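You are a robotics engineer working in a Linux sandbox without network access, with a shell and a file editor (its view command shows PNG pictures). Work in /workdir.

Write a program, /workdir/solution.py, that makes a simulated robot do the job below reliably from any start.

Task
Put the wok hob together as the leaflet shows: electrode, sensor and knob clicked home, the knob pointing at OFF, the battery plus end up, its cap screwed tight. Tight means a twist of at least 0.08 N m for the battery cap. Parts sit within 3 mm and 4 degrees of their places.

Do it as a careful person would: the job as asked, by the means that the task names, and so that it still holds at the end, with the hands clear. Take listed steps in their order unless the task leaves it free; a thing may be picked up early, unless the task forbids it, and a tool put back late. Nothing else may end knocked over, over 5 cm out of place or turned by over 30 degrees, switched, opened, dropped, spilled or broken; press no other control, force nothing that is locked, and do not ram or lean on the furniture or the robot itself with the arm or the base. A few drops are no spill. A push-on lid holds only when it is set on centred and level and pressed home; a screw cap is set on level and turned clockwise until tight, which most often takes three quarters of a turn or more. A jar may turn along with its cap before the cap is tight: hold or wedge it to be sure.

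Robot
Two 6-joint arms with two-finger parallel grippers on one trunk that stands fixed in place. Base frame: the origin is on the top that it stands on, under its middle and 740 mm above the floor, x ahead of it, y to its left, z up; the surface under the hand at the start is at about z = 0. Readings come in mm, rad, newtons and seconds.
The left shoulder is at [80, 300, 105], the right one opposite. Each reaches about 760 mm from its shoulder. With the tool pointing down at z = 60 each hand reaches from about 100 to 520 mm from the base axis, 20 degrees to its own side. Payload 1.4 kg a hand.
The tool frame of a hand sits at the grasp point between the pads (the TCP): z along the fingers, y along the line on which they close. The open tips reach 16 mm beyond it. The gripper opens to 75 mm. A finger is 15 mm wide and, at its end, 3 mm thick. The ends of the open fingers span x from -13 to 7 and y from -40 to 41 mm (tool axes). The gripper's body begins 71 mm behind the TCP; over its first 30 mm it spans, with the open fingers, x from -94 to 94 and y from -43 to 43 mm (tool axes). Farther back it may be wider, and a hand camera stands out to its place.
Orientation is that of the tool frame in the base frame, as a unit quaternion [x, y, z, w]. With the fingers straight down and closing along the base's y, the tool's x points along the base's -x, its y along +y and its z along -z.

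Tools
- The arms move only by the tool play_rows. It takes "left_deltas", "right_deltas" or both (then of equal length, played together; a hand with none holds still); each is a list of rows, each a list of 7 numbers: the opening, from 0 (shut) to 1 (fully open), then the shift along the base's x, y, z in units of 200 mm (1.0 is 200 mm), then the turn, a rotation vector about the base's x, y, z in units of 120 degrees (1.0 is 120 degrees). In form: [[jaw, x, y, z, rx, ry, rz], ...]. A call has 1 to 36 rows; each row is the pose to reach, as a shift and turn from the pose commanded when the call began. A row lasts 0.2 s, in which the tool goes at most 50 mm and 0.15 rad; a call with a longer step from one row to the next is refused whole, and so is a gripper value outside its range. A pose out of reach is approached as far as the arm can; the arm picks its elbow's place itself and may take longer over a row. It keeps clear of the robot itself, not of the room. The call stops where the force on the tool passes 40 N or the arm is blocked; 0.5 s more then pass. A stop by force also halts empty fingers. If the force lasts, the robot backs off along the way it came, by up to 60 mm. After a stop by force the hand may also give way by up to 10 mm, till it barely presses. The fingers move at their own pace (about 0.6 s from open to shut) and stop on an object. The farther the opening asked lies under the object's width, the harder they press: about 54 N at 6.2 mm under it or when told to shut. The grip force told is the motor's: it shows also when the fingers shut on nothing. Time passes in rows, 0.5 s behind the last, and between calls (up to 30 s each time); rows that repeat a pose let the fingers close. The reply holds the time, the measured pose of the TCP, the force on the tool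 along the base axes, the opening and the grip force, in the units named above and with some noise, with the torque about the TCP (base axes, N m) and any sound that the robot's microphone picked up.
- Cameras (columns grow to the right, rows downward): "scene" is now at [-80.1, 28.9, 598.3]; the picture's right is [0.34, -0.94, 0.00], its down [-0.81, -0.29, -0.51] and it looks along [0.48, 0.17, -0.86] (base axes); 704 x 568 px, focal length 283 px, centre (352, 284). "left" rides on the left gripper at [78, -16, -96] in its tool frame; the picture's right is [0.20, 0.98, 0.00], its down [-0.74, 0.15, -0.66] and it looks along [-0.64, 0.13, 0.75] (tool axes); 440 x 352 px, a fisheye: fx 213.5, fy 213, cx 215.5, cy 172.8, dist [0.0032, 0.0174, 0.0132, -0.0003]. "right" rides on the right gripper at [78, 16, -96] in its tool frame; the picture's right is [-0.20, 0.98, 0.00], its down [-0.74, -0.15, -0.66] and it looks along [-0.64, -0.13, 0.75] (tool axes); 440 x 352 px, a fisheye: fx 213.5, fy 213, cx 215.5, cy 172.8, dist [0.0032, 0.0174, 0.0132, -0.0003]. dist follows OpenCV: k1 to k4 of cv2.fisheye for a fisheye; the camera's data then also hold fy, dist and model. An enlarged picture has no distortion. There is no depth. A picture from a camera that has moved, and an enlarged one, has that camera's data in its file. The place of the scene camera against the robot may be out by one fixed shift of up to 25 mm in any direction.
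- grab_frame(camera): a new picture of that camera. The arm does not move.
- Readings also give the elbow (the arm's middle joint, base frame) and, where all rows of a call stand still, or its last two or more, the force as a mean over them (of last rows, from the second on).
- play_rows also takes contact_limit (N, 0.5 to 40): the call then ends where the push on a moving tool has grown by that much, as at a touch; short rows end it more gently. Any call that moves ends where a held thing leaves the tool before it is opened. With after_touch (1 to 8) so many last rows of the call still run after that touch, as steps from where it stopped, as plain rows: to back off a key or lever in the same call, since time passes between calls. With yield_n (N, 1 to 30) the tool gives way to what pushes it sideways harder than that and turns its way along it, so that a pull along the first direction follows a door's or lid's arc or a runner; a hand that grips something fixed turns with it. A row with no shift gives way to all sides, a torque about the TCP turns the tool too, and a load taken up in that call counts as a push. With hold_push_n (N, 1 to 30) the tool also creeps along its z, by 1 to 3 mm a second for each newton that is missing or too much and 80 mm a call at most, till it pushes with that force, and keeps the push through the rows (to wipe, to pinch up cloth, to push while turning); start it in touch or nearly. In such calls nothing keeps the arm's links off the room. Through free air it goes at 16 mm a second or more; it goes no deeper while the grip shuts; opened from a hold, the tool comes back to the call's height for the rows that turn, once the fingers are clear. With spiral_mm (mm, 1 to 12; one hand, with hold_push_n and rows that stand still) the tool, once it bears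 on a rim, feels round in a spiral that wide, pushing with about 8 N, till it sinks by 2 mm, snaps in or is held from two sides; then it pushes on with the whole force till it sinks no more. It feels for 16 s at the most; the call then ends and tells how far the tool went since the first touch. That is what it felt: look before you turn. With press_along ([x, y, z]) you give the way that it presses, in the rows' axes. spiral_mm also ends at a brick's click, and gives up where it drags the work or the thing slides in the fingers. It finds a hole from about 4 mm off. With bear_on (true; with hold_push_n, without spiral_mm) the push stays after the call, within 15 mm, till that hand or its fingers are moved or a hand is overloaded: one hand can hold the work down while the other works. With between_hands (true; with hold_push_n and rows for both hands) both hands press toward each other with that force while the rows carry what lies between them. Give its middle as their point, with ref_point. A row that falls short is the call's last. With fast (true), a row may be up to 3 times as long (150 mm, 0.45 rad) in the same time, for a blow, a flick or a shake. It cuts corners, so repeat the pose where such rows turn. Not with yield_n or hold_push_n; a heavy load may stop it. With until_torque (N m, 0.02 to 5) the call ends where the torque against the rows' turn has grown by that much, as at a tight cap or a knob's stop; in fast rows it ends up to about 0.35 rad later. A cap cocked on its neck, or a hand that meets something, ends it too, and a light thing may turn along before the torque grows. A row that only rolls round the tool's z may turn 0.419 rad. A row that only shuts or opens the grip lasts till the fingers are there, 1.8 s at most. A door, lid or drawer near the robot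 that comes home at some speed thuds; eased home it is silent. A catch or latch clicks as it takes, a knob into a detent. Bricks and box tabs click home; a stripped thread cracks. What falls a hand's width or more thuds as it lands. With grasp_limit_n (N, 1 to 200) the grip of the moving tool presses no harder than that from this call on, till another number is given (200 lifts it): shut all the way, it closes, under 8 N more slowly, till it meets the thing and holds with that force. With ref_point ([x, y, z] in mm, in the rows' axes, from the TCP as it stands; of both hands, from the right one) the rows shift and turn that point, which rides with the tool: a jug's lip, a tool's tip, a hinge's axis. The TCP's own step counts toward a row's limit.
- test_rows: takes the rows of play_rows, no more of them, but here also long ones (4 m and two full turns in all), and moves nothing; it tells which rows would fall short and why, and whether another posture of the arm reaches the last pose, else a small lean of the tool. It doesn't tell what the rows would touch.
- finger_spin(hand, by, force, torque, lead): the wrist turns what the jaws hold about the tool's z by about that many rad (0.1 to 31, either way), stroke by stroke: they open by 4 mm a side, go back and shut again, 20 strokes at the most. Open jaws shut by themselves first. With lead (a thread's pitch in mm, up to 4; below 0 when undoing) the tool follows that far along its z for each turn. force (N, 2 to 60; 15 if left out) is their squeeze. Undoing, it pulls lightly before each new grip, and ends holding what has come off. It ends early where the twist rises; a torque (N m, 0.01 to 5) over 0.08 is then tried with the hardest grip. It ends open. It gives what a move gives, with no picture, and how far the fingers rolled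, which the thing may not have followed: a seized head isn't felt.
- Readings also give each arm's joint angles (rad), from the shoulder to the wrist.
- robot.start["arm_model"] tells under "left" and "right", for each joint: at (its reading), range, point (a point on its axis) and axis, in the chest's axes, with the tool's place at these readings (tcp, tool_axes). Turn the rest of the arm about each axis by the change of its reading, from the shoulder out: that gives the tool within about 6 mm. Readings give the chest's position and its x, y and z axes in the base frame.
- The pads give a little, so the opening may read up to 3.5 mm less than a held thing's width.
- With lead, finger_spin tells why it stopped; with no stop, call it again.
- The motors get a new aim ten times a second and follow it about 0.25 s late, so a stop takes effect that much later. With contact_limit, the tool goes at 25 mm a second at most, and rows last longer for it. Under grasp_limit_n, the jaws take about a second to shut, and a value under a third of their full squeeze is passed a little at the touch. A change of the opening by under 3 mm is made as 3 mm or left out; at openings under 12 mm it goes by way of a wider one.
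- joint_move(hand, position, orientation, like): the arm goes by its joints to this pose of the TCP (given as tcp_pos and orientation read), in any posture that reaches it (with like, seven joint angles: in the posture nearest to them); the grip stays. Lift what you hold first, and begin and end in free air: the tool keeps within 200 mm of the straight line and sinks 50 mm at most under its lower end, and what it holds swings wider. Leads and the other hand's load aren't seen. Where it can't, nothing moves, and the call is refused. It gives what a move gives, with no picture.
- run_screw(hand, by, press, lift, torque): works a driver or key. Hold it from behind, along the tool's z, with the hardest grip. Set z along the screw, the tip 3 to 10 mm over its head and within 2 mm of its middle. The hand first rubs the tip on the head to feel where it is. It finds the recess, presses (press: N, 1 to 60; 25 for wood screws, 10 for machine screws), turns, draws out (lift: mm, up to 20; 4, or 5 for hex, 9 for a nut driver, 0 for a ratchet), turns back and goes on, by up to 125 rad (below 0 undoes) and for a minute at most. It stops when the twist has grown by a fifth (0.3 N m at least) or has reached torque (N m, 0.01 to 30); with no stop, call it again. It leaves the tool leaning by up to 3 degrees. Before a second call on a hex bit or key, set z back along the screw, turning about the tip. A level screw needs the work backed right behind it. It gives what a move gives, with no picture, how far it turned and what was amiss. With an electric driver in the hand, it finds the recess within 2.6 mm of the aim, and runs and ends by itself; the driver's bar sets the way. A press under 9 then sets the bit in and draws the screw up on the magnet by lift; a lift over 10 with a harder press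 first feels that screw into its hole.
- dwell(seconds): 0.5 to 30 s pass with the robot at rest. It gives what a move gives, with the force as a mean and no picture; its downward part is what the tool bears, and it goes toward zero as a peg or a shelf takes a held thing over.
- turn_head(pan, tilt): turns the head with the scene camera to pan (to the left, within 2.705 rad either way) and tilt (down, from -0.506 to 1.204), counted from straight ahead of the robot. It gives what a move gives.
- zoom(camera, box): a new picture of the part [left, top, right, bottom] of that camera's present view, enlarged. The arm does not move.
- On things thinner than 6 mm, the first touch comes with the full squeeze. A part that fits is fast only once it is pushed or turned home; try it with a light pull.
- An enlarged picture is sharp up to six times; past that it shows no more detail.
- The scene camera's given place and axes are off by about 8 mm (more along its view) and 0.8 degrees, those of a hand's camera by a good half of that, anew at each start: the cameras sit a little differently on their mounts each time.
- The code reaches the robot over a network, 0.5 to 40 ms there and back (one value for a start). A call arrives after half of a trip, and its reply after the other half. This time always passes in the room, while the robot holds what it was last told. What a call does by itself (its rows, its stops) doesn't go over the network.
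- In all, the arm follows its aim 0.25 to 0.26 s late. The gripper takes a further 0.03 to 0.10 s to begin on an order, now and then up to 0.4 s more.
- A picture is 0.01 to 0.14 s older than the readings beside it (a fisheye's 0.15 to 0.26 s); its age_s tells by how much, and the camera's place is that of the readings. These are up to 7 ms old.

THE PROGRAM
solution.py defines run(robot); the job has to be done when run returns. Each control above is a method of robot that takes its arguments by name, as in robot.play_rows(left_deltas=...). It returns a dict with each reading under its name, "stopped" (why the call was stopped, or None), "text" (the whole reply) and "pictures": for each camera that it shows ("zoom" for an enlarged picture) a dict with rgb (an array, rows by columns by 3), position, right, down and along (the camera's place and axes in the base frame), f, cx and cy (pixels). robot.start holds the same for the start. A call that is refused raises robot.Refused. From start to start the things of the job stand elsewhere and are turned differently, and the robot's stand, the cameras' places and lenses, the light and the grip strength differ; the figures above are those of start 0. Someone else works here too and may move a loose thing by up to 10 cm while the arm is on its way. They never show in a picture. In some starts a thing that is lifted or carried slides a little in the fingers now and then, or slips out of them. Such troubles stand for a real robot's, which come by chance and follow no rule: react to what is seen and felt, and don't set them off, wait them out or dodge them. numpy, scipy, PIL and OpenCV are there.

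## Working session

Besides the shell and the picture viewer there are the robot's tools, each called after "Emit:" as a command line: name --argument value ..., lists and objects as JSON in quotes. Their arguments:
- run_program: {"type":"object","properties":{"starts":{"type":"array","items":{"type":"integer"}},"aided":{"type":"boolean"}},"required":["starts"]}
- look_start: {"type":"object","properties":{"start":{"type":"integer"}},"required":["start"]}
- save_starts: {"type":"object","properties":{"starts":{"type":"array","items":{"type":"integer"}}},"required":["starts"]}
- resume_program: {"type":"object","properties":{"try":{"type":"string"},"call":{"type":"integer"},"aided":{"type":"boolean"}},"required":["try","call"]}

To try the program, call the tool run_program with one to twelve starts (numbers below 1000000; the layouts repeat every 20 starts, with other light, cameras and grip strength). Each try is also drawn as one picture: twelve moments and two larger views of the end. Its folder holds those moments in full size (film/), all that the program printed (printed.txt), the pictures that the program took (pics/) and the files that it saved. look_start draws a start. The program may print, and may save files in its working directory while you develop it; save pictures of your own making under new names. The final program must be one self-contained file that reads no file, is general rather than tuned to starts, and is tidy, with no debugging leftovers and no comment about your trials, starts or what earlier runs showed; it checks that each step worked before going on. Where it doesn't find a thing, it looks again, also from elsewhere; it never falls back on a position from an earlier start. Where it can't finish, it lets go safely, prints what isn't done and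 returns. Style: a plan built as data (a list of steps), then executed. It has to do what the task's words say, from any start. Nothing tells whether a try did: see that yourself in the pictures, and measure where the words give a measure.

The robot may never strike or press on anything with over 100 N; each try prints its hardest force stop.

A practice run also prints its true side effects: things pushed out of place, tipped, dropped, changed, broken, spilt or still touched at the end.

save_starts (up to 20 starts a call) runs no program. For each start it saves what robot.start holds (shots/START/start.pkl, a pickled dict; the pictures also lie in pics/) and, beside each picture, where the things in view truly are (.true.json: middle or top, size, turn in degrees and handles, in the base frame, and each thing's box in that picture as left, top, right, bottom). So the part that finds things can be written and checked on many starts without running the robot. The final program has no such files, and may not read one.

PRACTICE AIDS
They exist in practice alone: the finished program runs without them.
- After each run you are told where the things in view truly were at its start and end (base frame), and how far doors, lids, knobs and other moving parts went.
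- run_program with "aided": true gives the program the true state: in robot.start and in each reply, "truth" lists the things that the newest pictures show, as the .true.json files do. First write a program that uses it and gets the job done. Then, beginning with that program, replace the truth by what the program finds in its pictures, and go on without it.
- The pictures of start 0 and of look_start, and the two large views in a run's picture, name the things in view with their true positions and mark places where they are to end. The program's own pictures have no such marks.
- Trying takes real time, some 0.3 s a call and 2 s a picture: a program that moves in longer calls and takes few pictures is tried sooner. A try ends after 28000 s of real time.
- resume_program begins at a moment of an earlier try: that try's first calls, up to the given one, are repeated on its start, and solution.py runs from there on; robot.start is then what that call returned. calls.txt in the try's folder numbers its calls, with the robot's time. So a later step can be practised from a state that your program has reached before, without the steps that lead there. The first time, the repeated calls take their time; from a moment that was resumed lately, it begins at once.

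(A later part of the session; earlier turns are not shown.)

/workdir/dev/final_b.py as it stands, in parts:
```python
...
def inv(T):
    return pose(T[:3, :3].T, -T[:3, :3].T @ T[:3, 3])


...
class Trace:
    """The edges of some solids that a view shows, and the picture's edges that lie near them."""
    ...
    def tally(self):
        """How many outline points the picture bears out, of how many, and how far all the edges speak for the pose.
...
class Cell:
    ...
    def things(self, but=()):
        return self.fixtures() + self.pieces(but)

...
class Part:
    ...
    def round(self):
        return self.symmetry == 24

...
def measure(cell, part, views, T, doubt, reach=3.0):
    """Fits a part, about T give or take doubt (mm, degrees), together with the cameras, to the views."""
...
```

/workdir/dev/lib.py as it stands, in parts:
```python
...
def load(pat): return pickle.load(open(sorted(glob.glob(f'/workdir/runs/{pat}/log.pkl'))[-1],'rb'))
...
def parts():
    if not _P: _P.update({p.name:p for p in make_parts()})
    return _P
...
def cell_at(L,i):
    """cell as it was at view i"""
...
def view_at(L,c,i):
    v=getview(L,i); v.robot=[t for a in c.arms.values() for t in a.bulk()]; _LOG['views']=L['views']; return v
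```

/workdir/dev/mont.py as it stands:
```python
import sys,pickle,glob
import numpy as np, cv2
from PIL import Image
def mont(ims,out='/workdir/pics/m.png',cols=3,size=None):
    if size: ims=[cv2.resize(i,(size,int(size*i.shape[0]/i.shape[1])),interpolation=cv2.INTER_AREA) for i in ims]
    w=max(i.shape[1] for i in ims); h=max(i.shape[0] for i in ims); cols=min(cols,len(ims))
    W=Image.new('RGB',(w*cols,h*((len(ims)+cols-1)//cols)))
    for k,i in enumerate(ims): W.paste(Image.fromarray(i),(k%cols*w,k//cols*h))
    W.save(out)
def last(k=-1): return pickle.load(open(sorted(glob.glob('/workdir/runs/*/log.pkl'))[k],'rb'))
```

Emit:
resume_program --try "031_start121" --call 628 --aided true

```text
start 121: the program ran to its end; ended at 801 s after 100 calls; force stops 0; side effects: hob case is still touched; hob cell is still touched; picture: runs/039_start121/film.png
truly, at the start (base frame, mm): burner head middle [464.0, -75.0, 32.0], turned -90.0 degrees; flame ring middle [464.0, -208.0, 19.0], turned -90.0 degrees; ring cover middle [336.0, -208.0, 19.0], turned -90.0 degrees; inner flame crown middle [340.0, -117.0, 23.0], turned 85.0 degrees; inner flame cover middle [189.0, -202.0, 8.0], turned -135.0 degrees; wok stand middle [420.0, 385.0, 49.0], turned -90.0 degrees; knob collar middle [263.0, 412.0, 17.0], turned 40.0 degrees; hob battery middle [163.0, -264.0, 25.0], turned 12.0 degrees; spark electrode middle [158.0, -74.0, 6.0], turned 154.0 degrees; flame sensor middle [172.0, -147.0, 7.0], turned 170.0 degrees; hob knob middle [185.0, 272.0, 13.0], turned 61.0 degrees; battery cap middle [251.0, 501.0, 25.0], turned 83.0 degrees; orange t-shirt middle [368.0, -378.0, 36.0], its own corners (two of the hem, then the upper outer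 ends) [[372.0, -457.0, 5.0], [364.0, -385.0, 5.0], [466.0, -329.0, 5.0], [291.0, -433.0, 5.0]], the middle of its top edge [391.0, -294.0, 9.0], 21% lying open; washing basket middle [377.0, -381.0, 40.0], turned 0.0 degrees; wok hob case middle [372.0, 130.0, 53.0], turned -90.0 degrees; wok hob work board middle [372.0, 130.0, 13.0], turned -90.0 degrees
truly, at the end (base frame, mm): burner head middle [407.0, 130.0, 100.0], turned -75.0 degrees; flame ring middle [426.0, 131.0, 107.0], turned 5.0 degrees; ring cover middle [532.0, 117.0, 47.0], turned 162.0 degrees; inner flame crown middle [408.0, 130.0, 121.0], turned 140.0 degrees; inner flame cover middle [408.0, 130.0, 133.0], turned -134.0 degrees; wok stand middle [420.0, 385.0, 49.0], turned -90.0 degrees; knob collar middle [272.0, 54.0, 77.0], turned -80.0 degrees; hob battery middle [273.0, 205.0, 73.0], turned 149.0 degrees; spark electrode middle [361.0, 174.0, 97.0], turned 130.0 degrees; flame sensor middle [361.0, 86.0, 98.0], turned -75.0 degrees; hob knob middle [185.0, 272.0, 13.0], turned 61.0 degrees; battery cap middle [251.0, 501.0, 25.0], turned 83.0 degrees; wok hob case middle [372.0, 130.0, 53.0], turned -90.0 degrees; wok hob work board middle [372.0, 130.0, 13.0], turned -90.0 degrees; orange t-shirt middle [368.0, -378.0, 36.0], its own corners (two of the hem, then the upper outer ends) [[372.0, -457.0, 5.0], [364.0, -385.0, 5.0], [466.0, -329.0, 5.0], [291.0, -433.0, 5.0]], the middle of its top edge [391.0, -294.0, 9.0], 21% lying open; washing basket middle [377.0, -381.0, 40.0], turned 0.0 degrees
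strokes 19 651.5 1.98 [-0.3, 0.0, 0.3] [265.2, 201.6, 104.7] [-76.0, -8.0, -30.0, 136.0, -134.0, -80.0] 
strokes 39 754.1 1.92 [1.0, -0.5, -0.1] [265.8, 201.1, 103.8] [-76.0, -8.0, -30.0, 136.0, -134.0, -80.0] 
tips on rim 8 801.0 2.72 [-1.3, 0.2, 2.8] [266.3, 201.3, 101.4] [-75.0, 5.0, 162.0, 140.0, -134.0, -80.0] LAUNCH
```

```bash
cd /workdir; cp dev/final_b.py solution.py; cd dev; cat > s1.py <<'E'
from lib import *
import lib,sys
lib.note=lambda *a:None
from collections import defaultdict
R=defaultdict(list)
for run in sorted(glob.glob('/workdir/runs/034*')):
    if run.endswith('131'): continue
    L=load(os.path.basename(run))
    for n in L['states']:
        i=next(k for k,d in enumerate(L['views']) if d['call']>n)
        c=cell_at(L,i); v=view_at(L,c,i); C=inv(v.T)
        for p in c.parts.values():
            if p.seated and p.name not in('electrode','sensor','knob','battery cap'):
                bl=[(s,C@P) for s,P in c.things([p])]
                b,cnt,ev=Trace(v,p.solids,C@p.T,bl+[(s,C@P) for s,P in v.robot]).tally()
                f=measure(c,p,[v],p.T,(0.7,0.7,0.3,1,1,1.5),2)
                bad=run.endswith('132') and n>680
                R[p.name,bad].append((round(f.share*(cnt+8)/max(cnt,1),2),round(b/max(cnt,1),2),int(cnt),run[-3:],i))
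for k,r in R.items():
    r=sorted(x for x in r if x[2]>15); print(k,len(r),'median',r[len(r)//2][:3] if r else '',' '.join(f'{a}/{b}/{n}@{s}:{i}' for a,b,n,s,i in r[:6]))
E
time python s1.py; awk '/crown cover cost/{c++} c>=1 && c<=4' /workdir/runs/034_start135/notes.txt | grep -vE "measure|true" | cut -c1-210 | head -40
```

```text
('burner head', False) 94 median (np.float64(0.92), np.float64(0.92), 42) 0.8/0.79/46@133:130 0.81/0.81/114@134:109 0.82/0.81/28@138:299 0.84/0.8/40@133:306 0.84/0.82/55@134:126 0.84/0.83/113@133:113
('flame ring', False) 75 median (np.float64(0.92), np.float64(0.89), 28) 0.54/0.92/25@139:304 0.64/0.72/29@133:168 0.65/0.69/16@133:208 0.71/0.72/29@133:192 0.71/0.72/29@133:248 0.74/0.83/23@139:274
('ring cover', False) 79 median (np.float64(0.91), np.float64(0.93), 54) 0.72/0.72/37@130:256 0.74/0.81/63@134:139 0.82/0.86/66@133:147 0.83/0.83/70@136:166 0.84/0.82/80@130:189 0.84/0.84/52@130:202
('crown', False) 61 median (np.float64(0.99), np.float64(1.0), 23) 0.83/0.84/56@130:202 0.87/0.87/23@133:269 0.88/0.82/17@130:256 0.94/0.74/23@137:192 0.94/0.94/18@138:299 0.95/0.95/22@139:196
('crown cover', False) 49 median (np.float64(0.7), np.float64(0.7), 38) 0.46/0.49/37@139:231 0.51/0.54/37@139:215 0.51/0.59/37@139:307 0.52/0.54/37@139:274 0.54/0.54/24@138:299 0.58/0.59/38@137:208
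('collar', False) 49 median (np.float64(1.0), np.float64(0.97), 39) 0.92/0.92/36@133:269 0.93/0.93/44@130:234 0.94/0.98/47@136:225 0.95/0.97/38@139:255 0.95/0.97/39@137:254 0.96/0.96/50@133:208
('battery', False) 19 median (np.float64(0.86), np.float64(0.84), 49) 0.76/0.8/49@138:262 0.8/0.84/49@138:238 0.84/0.71/34@130:256 0.84/0.8/51@139:231 0.84/0.82/49@138:275 0.84/0.84/49@138:223
('wok stand', False) 8 median (np.float64(0.92), np.float64(0.91), 414) 0.84/0.85/402@130:327 0.9/0.88/437@134:275 0.91/0.91/403@137:303 0.92/0.9/455@133:306 0.92/0.91/414@135:346 0.92/0.92/399@138:314
('burner head', True) 3 median (np.float64(0.53), np.float64(0.53), 32) 0.43/0.47/32@132:237 0.53/0.53/32@132:278 0.56/0.56/30@132:295
('flame ring', True) 3 median (np.float64(0.5), np.float64(0.47), 30) 0.48/0.46/28@132:278 0.5/0.47/30@132:237 0.54/0.5/28@132:295
('ring cover', True) 4 median (np.float64(0.17), np.float64(0.18), 71) 0.1/0.1/30@132:259 0.13/0.13/96@132:237 0.17/0.18/71@132:278 0.28/0.32/74@132:295
('crown', True) 3 median (np.float64(0.3), np.float64(0.3), 23) 0.19/0.24/21@132:295 0.3/0.3/23@132:278 0.35/0.3/23@132:237
('crown cover', True) 4 median (np.float64(0.88), np.float64(0.88), 47) 0.81/0.81/47@132:278 0.83/0.82/47@132:295 0.88/0.88/47@132:237 1.04/0.98/19@132:259
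('collar', True) 4 median (np.float64(1.0), np.float64(0.59), 39) 0.97/0.95/37@132:259 0.98/0.98/57@132:237 1.0/0.59/39@132:278 1.0/0.62/39@132:295
('battery', True) 1 median (np.float64(0.89), np.float64(0.87), 46) 0.89/0.87/46@132:259
('wok stand', True) 1 median (np.float64(0.84), np.float64(0.83), 438) 0.84/0.83/438@132:295
[689s c537 v214] crown cover cost 3.19 [('L', 30, 42, 1.1, '')]
[697s c543 v216]    > play_rows None ['left hand out of reach, approached as far as the arm can: row 1 (row 1: the arm would meet the other arm; short by 5.0 mm and 0.017 rad)']
[697s c543 v216] TROUBLE the left arm was halted: out of reach, approached as far as the arm can: row 1 (row 1: the arm would meet the other arm; short by 5.0 mm and 0.017 rad)
[697s c543 v216] STATE
[698s c544 v217] HOB 0.76 [ 0.1  -0.02  0.   -0.   -0.    0.03]
[701s c546 v219] crown cover cost 3.40 [('L', 45, 42, 1.4, '')]
[703s c547 v219]    > play_rows None ['left hand out of reach, approached as far as the arm can: row 4 (row 4: the arm would meet the other arm; short by 1.0 mm and 0.087 rad)']
[704s c548 v219] TROUBLE the left arm was halted: out of reach, approached as far as the arm can: row 4 (row 4: the arm would meet the other arm; short by 1.0 mm and 0.087 rad)
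[704s c548 v219] STATE
[705s c549 v220] HOB 0.75 [ 0.1  -0.04  0.    0.   -0.    0.03]
[708s c551 v222] crown cover cost 5.17 [('L', 30, 42, 1.1, '')]
[714s c555 v224]    > play_rows None ['left hand out of reach, approached as far as the arm can: row 1 (row 1: the arm would meet the other arm; short by 4.0 mm and 0.0 rad)']
[714s c555 v224] TROUBLE the left arm was halted: out of reach, approached as far as the arm can: row 1 (row 1: the arm would meet the other arm; short by 4.0 mm and 0.0 rad)
[714s c555 v224] STATE
[714s c556 v225] HOB 0.76 [ 0.11 -0.02  0.   -0.   -0.    0.03]
[718s c558 v227] crown cover cost 5.37 [('L', 45, 42, 1.4, '')]
[727s c566 v229] settle 4 [-0.13  0.23  0.87] [ 0.05 -0.11  0.  ]
[731s c573 v229] settle 6 [-0.59 -0.28  1.04] [-0.24  0.01 -0.03]
[733s c574 v229] grip 40.60 52.50 [-0.1, 0.5, 1.5]
[749s c582 v231] settle 3 [ 0.98  0.83 -0.27] [-0.01 -0.01 -0.01]
[755s c589 v234] settle 3 [-0.24 -0.13  0.15] [ 0.09  0.09 -0.04]
[760s c595 v237] settle 2 [0.09 0.2  0.23] [ 0.14 -0.08  0.05]
[771s c609 v240] settle 10 [-0.45 -0.21  0.19] [-0.07  0.1  -0.  ]
[779s c616 v243] settle 3 [-0.16 -0.1   0.56] [-0.05 -0.02  0.12]
[779s c617 v243]   h 7.94 8.04 [ 0.06 -0.37] [-0.05 -0.11  0.12] [-0.3, 1.1, 0.1]
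[780s c618 v243]   h 6.44 6.50 [ 0.76 -0.32] [-0.17 -0.16  0.16] [0.1, -0.4, 0.9]
[782s c619 v243]   h 4.94 6.20 [0.24 0.08] [-0.08 -0.02  0.16] [0.3, -0.7, -0.3]
[784s c620 v243]   h 3.44 5.71 [-0.26  0.99] [0.21 0.06 0.01] [-3.1, 3.7, -2.8]
[786s c621 v243]   h 1.94 5.05 [-1.21  0.18] [ 0.29  0.11 -0.13] [3.2, -4.6, 2.3]
[787s c622 v243]   h 0.44 2.00 [-0.08 -0.04] [ 0.08 -0.04 -0.05] [2.6, -4.1, 1.1]
[789s c623 v243]   h -2.56 0.27 [-0.49  1.01] [ 0.23  0.05 -0.03] [0.8, -0.1, 1.5]
[790s c624 v243]   h -5.56 0.59 [-0.99  0.47] [ 0.38  0.22 -0.08] [2.9, -4.6, 4.2]
[796s c629 v243] settle 0 [-0.9  -0.71  1.  ] [ 0.13  0.17 -0.4 ]
[803s c632 v246] PUT crown cover [1.23 0.07 0.24 0.  ] None
[803s c632 v246] STATE
[807s c633 v247] HOB 0.99 [ 0.01  0.    0.    0.   -0.   -0.  ]
[809s c635 v249] collar cost 3.18 [('L', 23, 47.4, 2.4, '')]
[816s c644 v251] settle 5 [0.2  0.72 0.01] [ 0.1  -0.23  0.08]
[817s c646 v251] settle 1 [-0.17 -0.25 -0.22] [ 0.14  0.13 -0.04]
[819s c647 v251] grip 45.60 52.70 [-0.4, 0.0, 0.5]
real	3m22.346s
user	3m36.399s
sys	0m0.971s
```

```bash
cd /workdir; ls; wc -l src/*; cat dev/mk.sh dev/fin.sh; cat dev/sub.py
```

```text
dev
lay.py
pics
runs
shots
solution.py
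src
src_bak1
src_bak2
src_bak3
src_bak4
src_bak5
src_bak6
src_bak7
src_bak8
src_bak9
start0
   254 src/a_geom.py
    73 src/b_shapes.py
   233 src/c_vision.py
   301 src/d_arm.py
   359 src/e_cell.py
   145 src/f_parts.py
    93 src/g_look.py
   282 src/g_search.py
   260 src/h_plan.py
   389 src/i_work.py
    72 src/j_main.py
    54 src/y_dev.py
  2515 total
#!/bin/bash
cat /workdir/src/[a-y]_*.py $1 > /workdir/solution.py
#!/bin/bash
cat /workdir/src/[a-j]_*.py | grep -v '# dev$' > /workdir/solution.py
python -m py_compile /workdir/solution.py && rm -rf /workdir/__pycache__
grep -nE '\bnote\(|_LOG|_true|\.tag\b' /workdir/solution.py
wc -l /workdir/solution.py; awk 'length>125{print FILENAME": "FNR": "length}' /workdir/solution.py
def sub(f,a,b,n=1):
    f='/workdir/src/'+f if '/' not in f else f
    s=open(f).read(); assert a in s,(f,a); open(f,'w').write(s.replace(a,b,n))
def between(f,a,b,new):
    f='/workdir/src/'+f if '/' not in f else f
    s=open(f).read(); i=s.index(a); j=s.index(b,i+1) if b else len(s); open(f,'w').write(s[:i]+new+s[j:])
```

```bash
cd /workdir; cat src/i_work.py
```

```text
# ---------------------------------------------------------------- taking a part and putting it in

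TIGHT = 0.25    # N m: well over what the cap needs, so that the joints' friction can't pass for it


@dataclass
class Step:
    """One line of the leaflet: a part and its seat."""
    part: str
    place: tuple            # the seat's x and y on the hob
    height: float           # of the part's foot when it is home
    depth: float            # how far it slides from its first touch till it is home
    rise: float             # how far over its seat it is brought in
    into: str = None        # the loose part, if any, into which it fits closely
    fixing: str = None      # 'click' or 'screw', if it doesn't simply rest there
    drop: float = 0.0       # how much of its way it goes after the fingers have let go

    def place_on(self, hob):
        return hob @ pose(p=(*self.place, self.height))

    def seat(self, cell):
        """Where the part is to be put: at its place, but centred on the part that it fits into."""
        T = self.place_on(cell.hob)
        if self.into and cell.parts[self.into].seated:
            T[:2, 3] += np.clip(cell.parts[self.into].centre[:2] - T[:2, 3], -1.2, 1.2)
        return T

    def stop(self, cell):
        """The seat as the arguments of a Stop."""
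        return (moved(self.seat(cell), Z * self.drop), self.rise, 0.5 * (self.fixing == 'click'),
                10 if self.fixing == 'screw' else 95)

    def offset(self, cell, T):
        """How far the part at T is from its place: sideways, upward, in tilt and in turn (mm and degrees)."""
        part, seat = cell.parts[self.part], self.place_on(cell.hob)
        shift = apply(T, part.middle) - apply(seat, part.middle)
        turn = 0 if part.round else wrap(heading(T[:3, 0]) - heading(seat[:3, 0]), 2 * np.pi / part.symmetry)
        return np.array([norm(shift[:2]), shift[2], norm(swing(T[:3, 2], seat[:3, 2])) / DEG, turn / DEG])

    def is_in(self, cell):
        """Whether the part sticks in its seat, if not yet home."""
        return bool((np.abs(self.offset(cell, cell.parts[self.part].T)) < (2.5, 6, 6, 3)).all())

    def is_done(self, cell):
        """Whether the part is home. One that can be taken again is worth another try if it is only just near enough."""
        part = cell.parts[self.part]
        aside = min(1.6 + 0.25 * part.attempts, 2.8) + self.drop
        limits = {'click': (2.6, 2.2, 5, 3), 'screw': (3, 3, 6, 3),
                  None: (aside, 2 + self.drop / 4, 3 + self.drop, 3)}[self.fixing]
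        return (part.T is not None and (part.fast or not self.fixing)
                and bool((np.abs(self.offset(cell, part.T)) < limits).all()))


class Handling:
    """One carry of a part, from taking hold of it to letting go."""

    def __init__(self, cell, step, carry):
        self.cell, self.step, self.part, self.carry, self.arm = cell, step, cell.parts[step.part], carry, carry.arm
        self.opening = carry.grip.width + carry.grip.spare
        self.origin = None      # the tool's pose where the part was taken, as long as the hand alone bears the part

    @property
    def felt(self):
        """The held part's pose by the arm's readings."""
        return self.arm.tool @ self.part.in_hand

    def run(self):
        """Does the carry. However it goes, the hand ends open, above the part."""
        self.approach()
        self.cell.link.heard.clear()
        try:
            self.take()
            self.deliver()
        except MISHAPS:
            self.cell.setbacks += [self.arm.tool, raised(self.arm.tool, -LIFT)]
            self.put_back()
            raise
        finally:
            self.release()

    def deliver(self):
        step, target = self.step, self.carry.target
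        if not (step.fixing and step.is_in(self.cell)):
            self.lift()
            target = self.bring()
            if not self.carry.final:
                return self.lower(target)
            self.insert(target)
        if step.fixing:
            getattr(self, step.fixing)(target)

    # ------------------------------------------------------------ taking hold

    def approach(self):
        """Comes down over the part and measures where it is."""
        cell, arm, part, hold = self.cell, self.arm, self.part, self.carry.hold
        part.T = self.carry.source
        cell.park(cell.other(arm))
        cell.setbacks.append(part.T @ hold)
        cell.travel(arm, arm.joints(raised(part.T @ hold, LIFT)), self.opening)
        lean = 1 if abs(part.T[2, 2]) > 0.999 else 4
        doubt = 1.5, 1.5, 0.2 + 0.3 * lean, lean, lean, 3
        for _ in range(2 if self.carry.grip.spare < 8 else 1):
            cell.tag = 'pre'  # dev
            T = observe(cell, arm, part, [part.T], doubt)
            surprise = T is not None and (norm(apply(T, part.middle) - part.centre) > 6 or T[:3, 2] @ part.T[:3, 2] < 0)
            if surprise:
                T = observe(cell, arm, part, [T], doubt, least=(SURE_SHARE + LEAST_SHARE) / 2)
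            if T is None:
                note('true', _true(part.name), part.centre)  # dev
                part.lose()
                raise Trouble(f'the {part.name} is not where it was')
            if surprise:
                part.T = part.tidy(T)
                raise Trouble(f'the {part.name} lies otherwise than it seemed')
            part.T = T
            note('true', _true(part.name), part.centre)  # dev
            arm.settle(raised(T @ hold, 14), within=(0.7, 2))
        cell.setbacks.pop()

    def take(self):
        arm, part = self.arm, self.part
        if norm(arm.settle(part.T @ self.carry.hold, within=(0.6, 0.8))) > 2.5:
            raise Trouble(f'the fingers do not get down around the {part.name}')
        arm.grip(0)
        part.in_hand, arm.load = squared(part, inv(arm.tool) @ part.T), part
        note('grip', arm.opening, arm.read('grasp_force'), arm.read('force'))  # dev
        self.check_grip()

    def check_grip(self):
        grip = self.carry.grip
        if grip is not self.part.shoulder and not -min(4.5, grip.width / 2) < self.arm.opening - grip.width < 2.5:
            raise Trouble(f'the {self.part.name} is not between the pads')

    def lift(self):
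        self.origin, self.part.fast = self.arm.tool, False
        self.arm.steer(raised(self.origin, LIFT + 4), rest=2)
        self.watch()

    def watch(self, *also):
        """Measures how the part lies in the hand."""
        self.check_grip()
        self.cell.tag = 'held'  # dev
        tool = self.arm.tool @ pose(p=PAD)
        guesses = [tool @ pose(rot(Y * swivel * DEG)) @ inv(tool) @ self.felt for swivel in (0, -10, 10, -22, 22)]
        T = observe(self.cell, self.arm, self.part, guesses, (2, 2, 2, 4, 4, 4), also)
        if T is None:
            raise Trouble(f'the {self.part.name} is not seen in the hand')
        self.part.T = self.facing(T)
        self.part.in_hand = inv(self.arm.tool) @ self.part.T
        note('true', _true(self.part.name), self.part.centre, np.arccos(T[2, 2]) / DEG)  # dev

    # ------------------------------------------------------------ carrying

    def facing(self, target):
        """The target, for a round part turned as the part is now."""
        if not self.part.round:
            return target
        return pose(rot(swing(self.felt[:3, 2], target[:3, 2])) @ self.felt[:3, :3], target[:3, 3])

    def adapt(self):
        """Plans the carry anew if the part has slid in the fingers; tells whether it did."""
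        hold, hand = inv(self.part.in_hand), list(self.cell.arms).index(self.arm.hand)
        slide = gap(self.carry.hold @ pose(p=PAD), hold @ pose(p=PAD))
        amount = max(norm(slide[:3]), norm(slide[3:]) / DEG / 2)
        if amount < 3.5:
            return False
        note('SLID', slide[:3], slide[3:] / DEG)  # dev
        carry = carry_with(self.cell, self.part, [(hand, (hold, self.carry.grip, 0))], self.step.stop(self.cell), True)
        if carry is None and amount > 7:
            raise Trouble(f'the {self.part.name} has slid too far in the fingers')
        self.carry = carry or self.carry
        return carry is not None

    def bring(self):
        """Carries the part over its target and lines it up there by eye; returns the target as it is lined up."""
        arm, part, looks = self.arm, self.part, 0
        for _ in range(8):
            looks = 0 if self.adapt() else looks
            final, target = self.carry.final, self.carry.target
            rise, hover = (self.step.rise, self.step.depth - self.step.drop + 3) if final else (LIFT, 5)
            if looks == 0:
                self.cell.travel(arm, arm.joints(moved(target, Z * rise) @ self.carry.hold))
                self.check_grip()
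                arm.settle(moved(target, Z * max(hover + 6, rise - 14)) @ self.carry.hold, within=(2, 3))
            else:
                target = self.facing(target)
                if looks > 1 and norm(gap(self.felt, target)[:2]) < 0.55:
                    return target
                arm.settle(moved(target, Z * hover), part.in_hand, (0.3, 1.5) if final else (2, 2))
                if looks > 3 or not final:
                    return target
            self.watch(apply(target, part.hull))
            looks += 1
        raise Trouble(f'the {part.name} keeps sliding in the fingers')

    def lower(self, target, mouth=np.inf):
        """Lets the part sink toward the target till something bears it; tells how far over the target that is."""
        goal = moved(target, Z * gap(target, self.felt)[2])
        while True:
            height = gap(target, self.felt)[2]
            goal = moved(goal, -Z * (1.5 if height > mouth - 3 else 3))
            self.arm.steer(goal @ inv(self.part.in_hand))
            miss = gap(self.felt, goal)
            note('  h', gap(target, goal)[2], gap(target, self.felt)[2], miss[:2], miss[3:] / DEG, self.arm.read('force'))  # dev
            if miss[2] < -5 or height < -6:
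                return gap(target, self.felt)[2]
            self.arm.correct(np.clip(miss, -1.5, 1.5) * [0.5, 0.5, 0, 0.25, 0.25, 0.25], goal[:3, 3])

    # ------------------------------------------------------------ seating

    def push(self, target, force):
        """Bears down on the part where it is; tells how far over the target it then is."""
        self.check_grip()
        here = moved(target, Z * (gap(target, self.felt)[2] - 1.5))
        self.arm.steer(here @ inv(self.part.in_hand), -force * Z, rest=2)
        note('  F', force, gap(target, self.felt) * [1, 1, 1, 57, 57, 57], self.arm.read('force'), self.arm.read('ft_torque'))  # dev
        return gap(target, self.felt)[2]

    def feel_around(self, target, mouth):
        """Bears lightly on the part and wiggles it along a spiral till it sinks; tells how far over the target it is."""
        for i in range(24):
            spot = moved(target, rot(Z * 3.3 * np.sqrt(i)) @ X * 0.45 * np.sqrt(i), Z * (-1) ** i * 4 * DEG)
            if self.arm.slack(self.arm.joints(spot @ inv(self.part.in_hand))) < 0:
                continue
            if self.push(spot, 4) < mouth - 3:
                break
            self.arm.correct(np.clip(gap(self.felt, spot), -1.5, 1.5) * [0.4, 0.4, 0, 0.2, 0.2, 0], spot[:3, 3])
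        return self.push(target, 3)

    def insert(self, target):
        """Slides the part into its seat, lining it up anew whenever it stays on the rim."""
        mouth = self.step.depth - self.step.drop
        for _ in range(4):
            height = self.lower(target, mouth)
            if height > mouth - 3:
                height = self.feel_around(target, mouth)
            if height < mouth - 3:
                break
            self.watch(apply(target, self.part.hull))
            height = gap(target, self.felt)[2]
            note('STALL', gap(target, self.felt)[:3])  # dev
            if height < mouth - 3:
                break
            self.arm.settle(moved(target, Z * (mouth + 3)), self.part.in_hand, (0.3, 1.5))
        else:
            raise Trouble(f'the {self.part.name} does not go into its seat')
        self.origin = None
        for force in (2, 4, 6, 8):
            if height > 1.0:
                height = self.push(target, force)

    def listen(self):
        """Whether the part is fast, going by the last sound: it snaps as it goes home and pops as it comes loose."""
        heard = self.cell.link.heard
        if heard and self.step.fixing == 'click':
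            self.part.fast = heard[-1] != 'pop'
        heard.clear()
        return self.part.fast

    def click(self, target):
        """Presses harder and harder till the part snaps in or the pads slide. If it stays silent, a light pull decides."""
        part, firm, heights = self.part, self.carry.grip is self.part.shoulder, []
        part.fast, part.presses = False, part.presses + 1
        for force in range(9, 37 if firm else 28, 3):
            if self.listen() or heights and heights[-1] < (-6 if firm else np.clip(heights[0], 0, 3) - 3):
                break
            heights.append(self.push(target, force))
        if not self.listen() and part.presses > 1:
            home = self.push(target, 2)
            part.fast = self.push(target, -4) < home + 2 < 5

    def free_turns(self, tool, target, stride):
        """The poses through which the tool can go on turning about the target's axis, a stride at a time."""
        tools = np.array([target @ pose(rot(Z * stride * i)) @ inv(target) @ tool for i in range(1, 17)])
        q = self.arm.joints(tools)
        free = self.arm.slack(q) > 0.05
        rooms = self.cell.room(self.arm, np.nan_to_num(q), self.arm.hand_points(60, False), opening=60)
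        return list(tools[np.cumprod(free & (np.minimum(*rooms) > 3)) > 0])

    def turn(self, target, angle):
        """Turns the cap by up to an angle, stroke by stroke. Tells how far it went if it came tight, else None."""
        arm, part, stride, turned = self.arm, self.part, np.copysign(20 * DEG, angle), 0.0
        level = moved(target, 2 * Z)
        for _ in range(12):
            for tool in self.free_turns(self.facing(level) @ inv(part.in_hand), target, stride):
                twists, turned = [], turned + stride
                while len(twists) < 2 and all(twist > TIGHT for twist in twists):
                    tool[2, 3] = arm.tool[2, 3]
                    arm.steer(moved(tool, turn=Z * stride / 8 * len(twists)), -2.5 * Z, rest=1, stride=25)
                    twists.append(arm.read('ft_torque')[2])
                note('  turn', turned / DEG, twists, gap(target, self.felt)[:3], arm.read('force'))  # dev
                if min(twists) > TIGHT:
                    return turned
                if abs(turned) >= abs(angle):
                    return None
            arm.steer(arm.tool)
            arm.grip(60)
            upright = pose(rot(swing(arm.tool[:3, 2], -Z)) @ arm.tool[:3, :3], apply(level, 14 * Z)) @ pose(p=-PAD)
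            back = [upright] + self.free_turns(upright, target, -stride)
            for tool in back:
                arm.steer(tool, stride=25)
            arm.settle(back[-1], within=(0.8, 1.5))
            arm.grip(0)
            part.in_hand = inv(back[-1]) @ level
            self.check_grip()
        return None

    def screw(self, target):
        """Screws the cap tight; if it jams before it is down, backs it off and begins again."""
        for _ in range(3):
            turned = self.turn(target, -4 * 2 * np.pi)
            if turned is None:
                break
            self.arm.steer(self.arm.tool, rest=1)
            self.part.in_hand = inv(self.arm.tool) @ self.facing(moved(target, Z))
            self.watch()
            note('SCREWED', turned / DEG, self.step.offset(self.cell, self.part.T))  # dev
            self.part.fast = abs(turned) > 3 * np.pi or self.step.offset(self.cell, self.part.T)[1] < 1.8
            if self.part.fast:
                return
            self.turn(target, 60 * DEG - turned)
        raise Trouble(f'the {self.part.name} does not come tight')

    # ------------------------------------------------------------ letting go

    def put_back(self):
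        """Sets a part that the hand still bears down where it came from, or else right below the hand."""
        arm = self.arm
        if self.origin is None:
            return
        arm.grip(0)
        if arm.opening < 1.5:
            return
        with suppress(Trouble):
            arm.settle(raised(arm.tool, 20), within=(4, 4))
        with suppress(Trouble):
            self.cell.travel(arm, arm.joints(raised(self.origin, LIFT)))
            arm.settle(raised(self.origin, 20), within=(2, 1.5))
        with suppress(Trouble):
            self.lower(moved(self.felt, -Z * apply(self.felt, self.part.hull)[:, 2].min()))

    def release(self):
        """Takes the push off the part, opens the fingers, leaves upward and looks where the part has come to rest."""
        cell, arm, part = self.cell, self.arm, self.part
        with suppress(Trouble):
            if arm.load is not None:
                part.T = self.felt
                arm.steer(arm.tool, -Z * (1 + part.weight))
        tool, arm.load = arm.tool, None
        for move in (lambda: arm.steer(tool), lambda: arm.grip(max(self.opening, arm.opening + 4)),
                     lambda: arm.steer(raised(tool, LIFT / 2)), lambda: arm.settle(raised(tool, LIFT + 4), within=(6, 6))):
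            with suppress(Trouble):
                move()
        self.listen()
        cell.tag = 'put'  # dev
        near = norm(apply(self.carry.target, part.middle) - part.centre) < 30
        T = observe(cell, arm, part, [self.carry.target] * int(near) + [part.T], (1.5, 1.5, 1.5, 1.2, 1.2, 3),
                    least=0.4 if near and self.origin is None else LEAST_SHARE)
        if T is None:
            part.lose()
        else:
            part.T = part.tidy(T)
        note('PUT', part.name, T is not None and self.step.offset(cell, T), _true(part.name))  # dev


def shove(cell, part):
    """Slides a part that no hold gets at into the open."""
    plan, part.squeezes = plan_shove(cell, part), 0
    try:
        if plan is None:
            cell.setbacks.append(part.T)
            part.attempts += 2
            raise Trouble(f'no hold brings the {part.name} to its seat')
        arm, tool, shift = plan
        cell.setbacks.append(tool)
        cell.park(cell.other(arm))
        cell.travel(arm, arm.joints(raised(tool, LIFT)), 0)
        if observe(cell, arm, part, [part.T], (1.5, 1.5, 1, 3, 3, 3)) is None:
            raise Trouble(f'the {part.name} is not where it was')
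        with suppress(Trouble):
            for offset in np.linspace(0, shift, int(norm(shift) / 8)):
                if norm(arm.settle(moved(tool, offset), within=(2.5, 1.2))) > 6:
                    break
        arm.steer(raised(moved(arm.tool, -4 * unit(shift)), LIFT))
    finally:
        part.lose()
```

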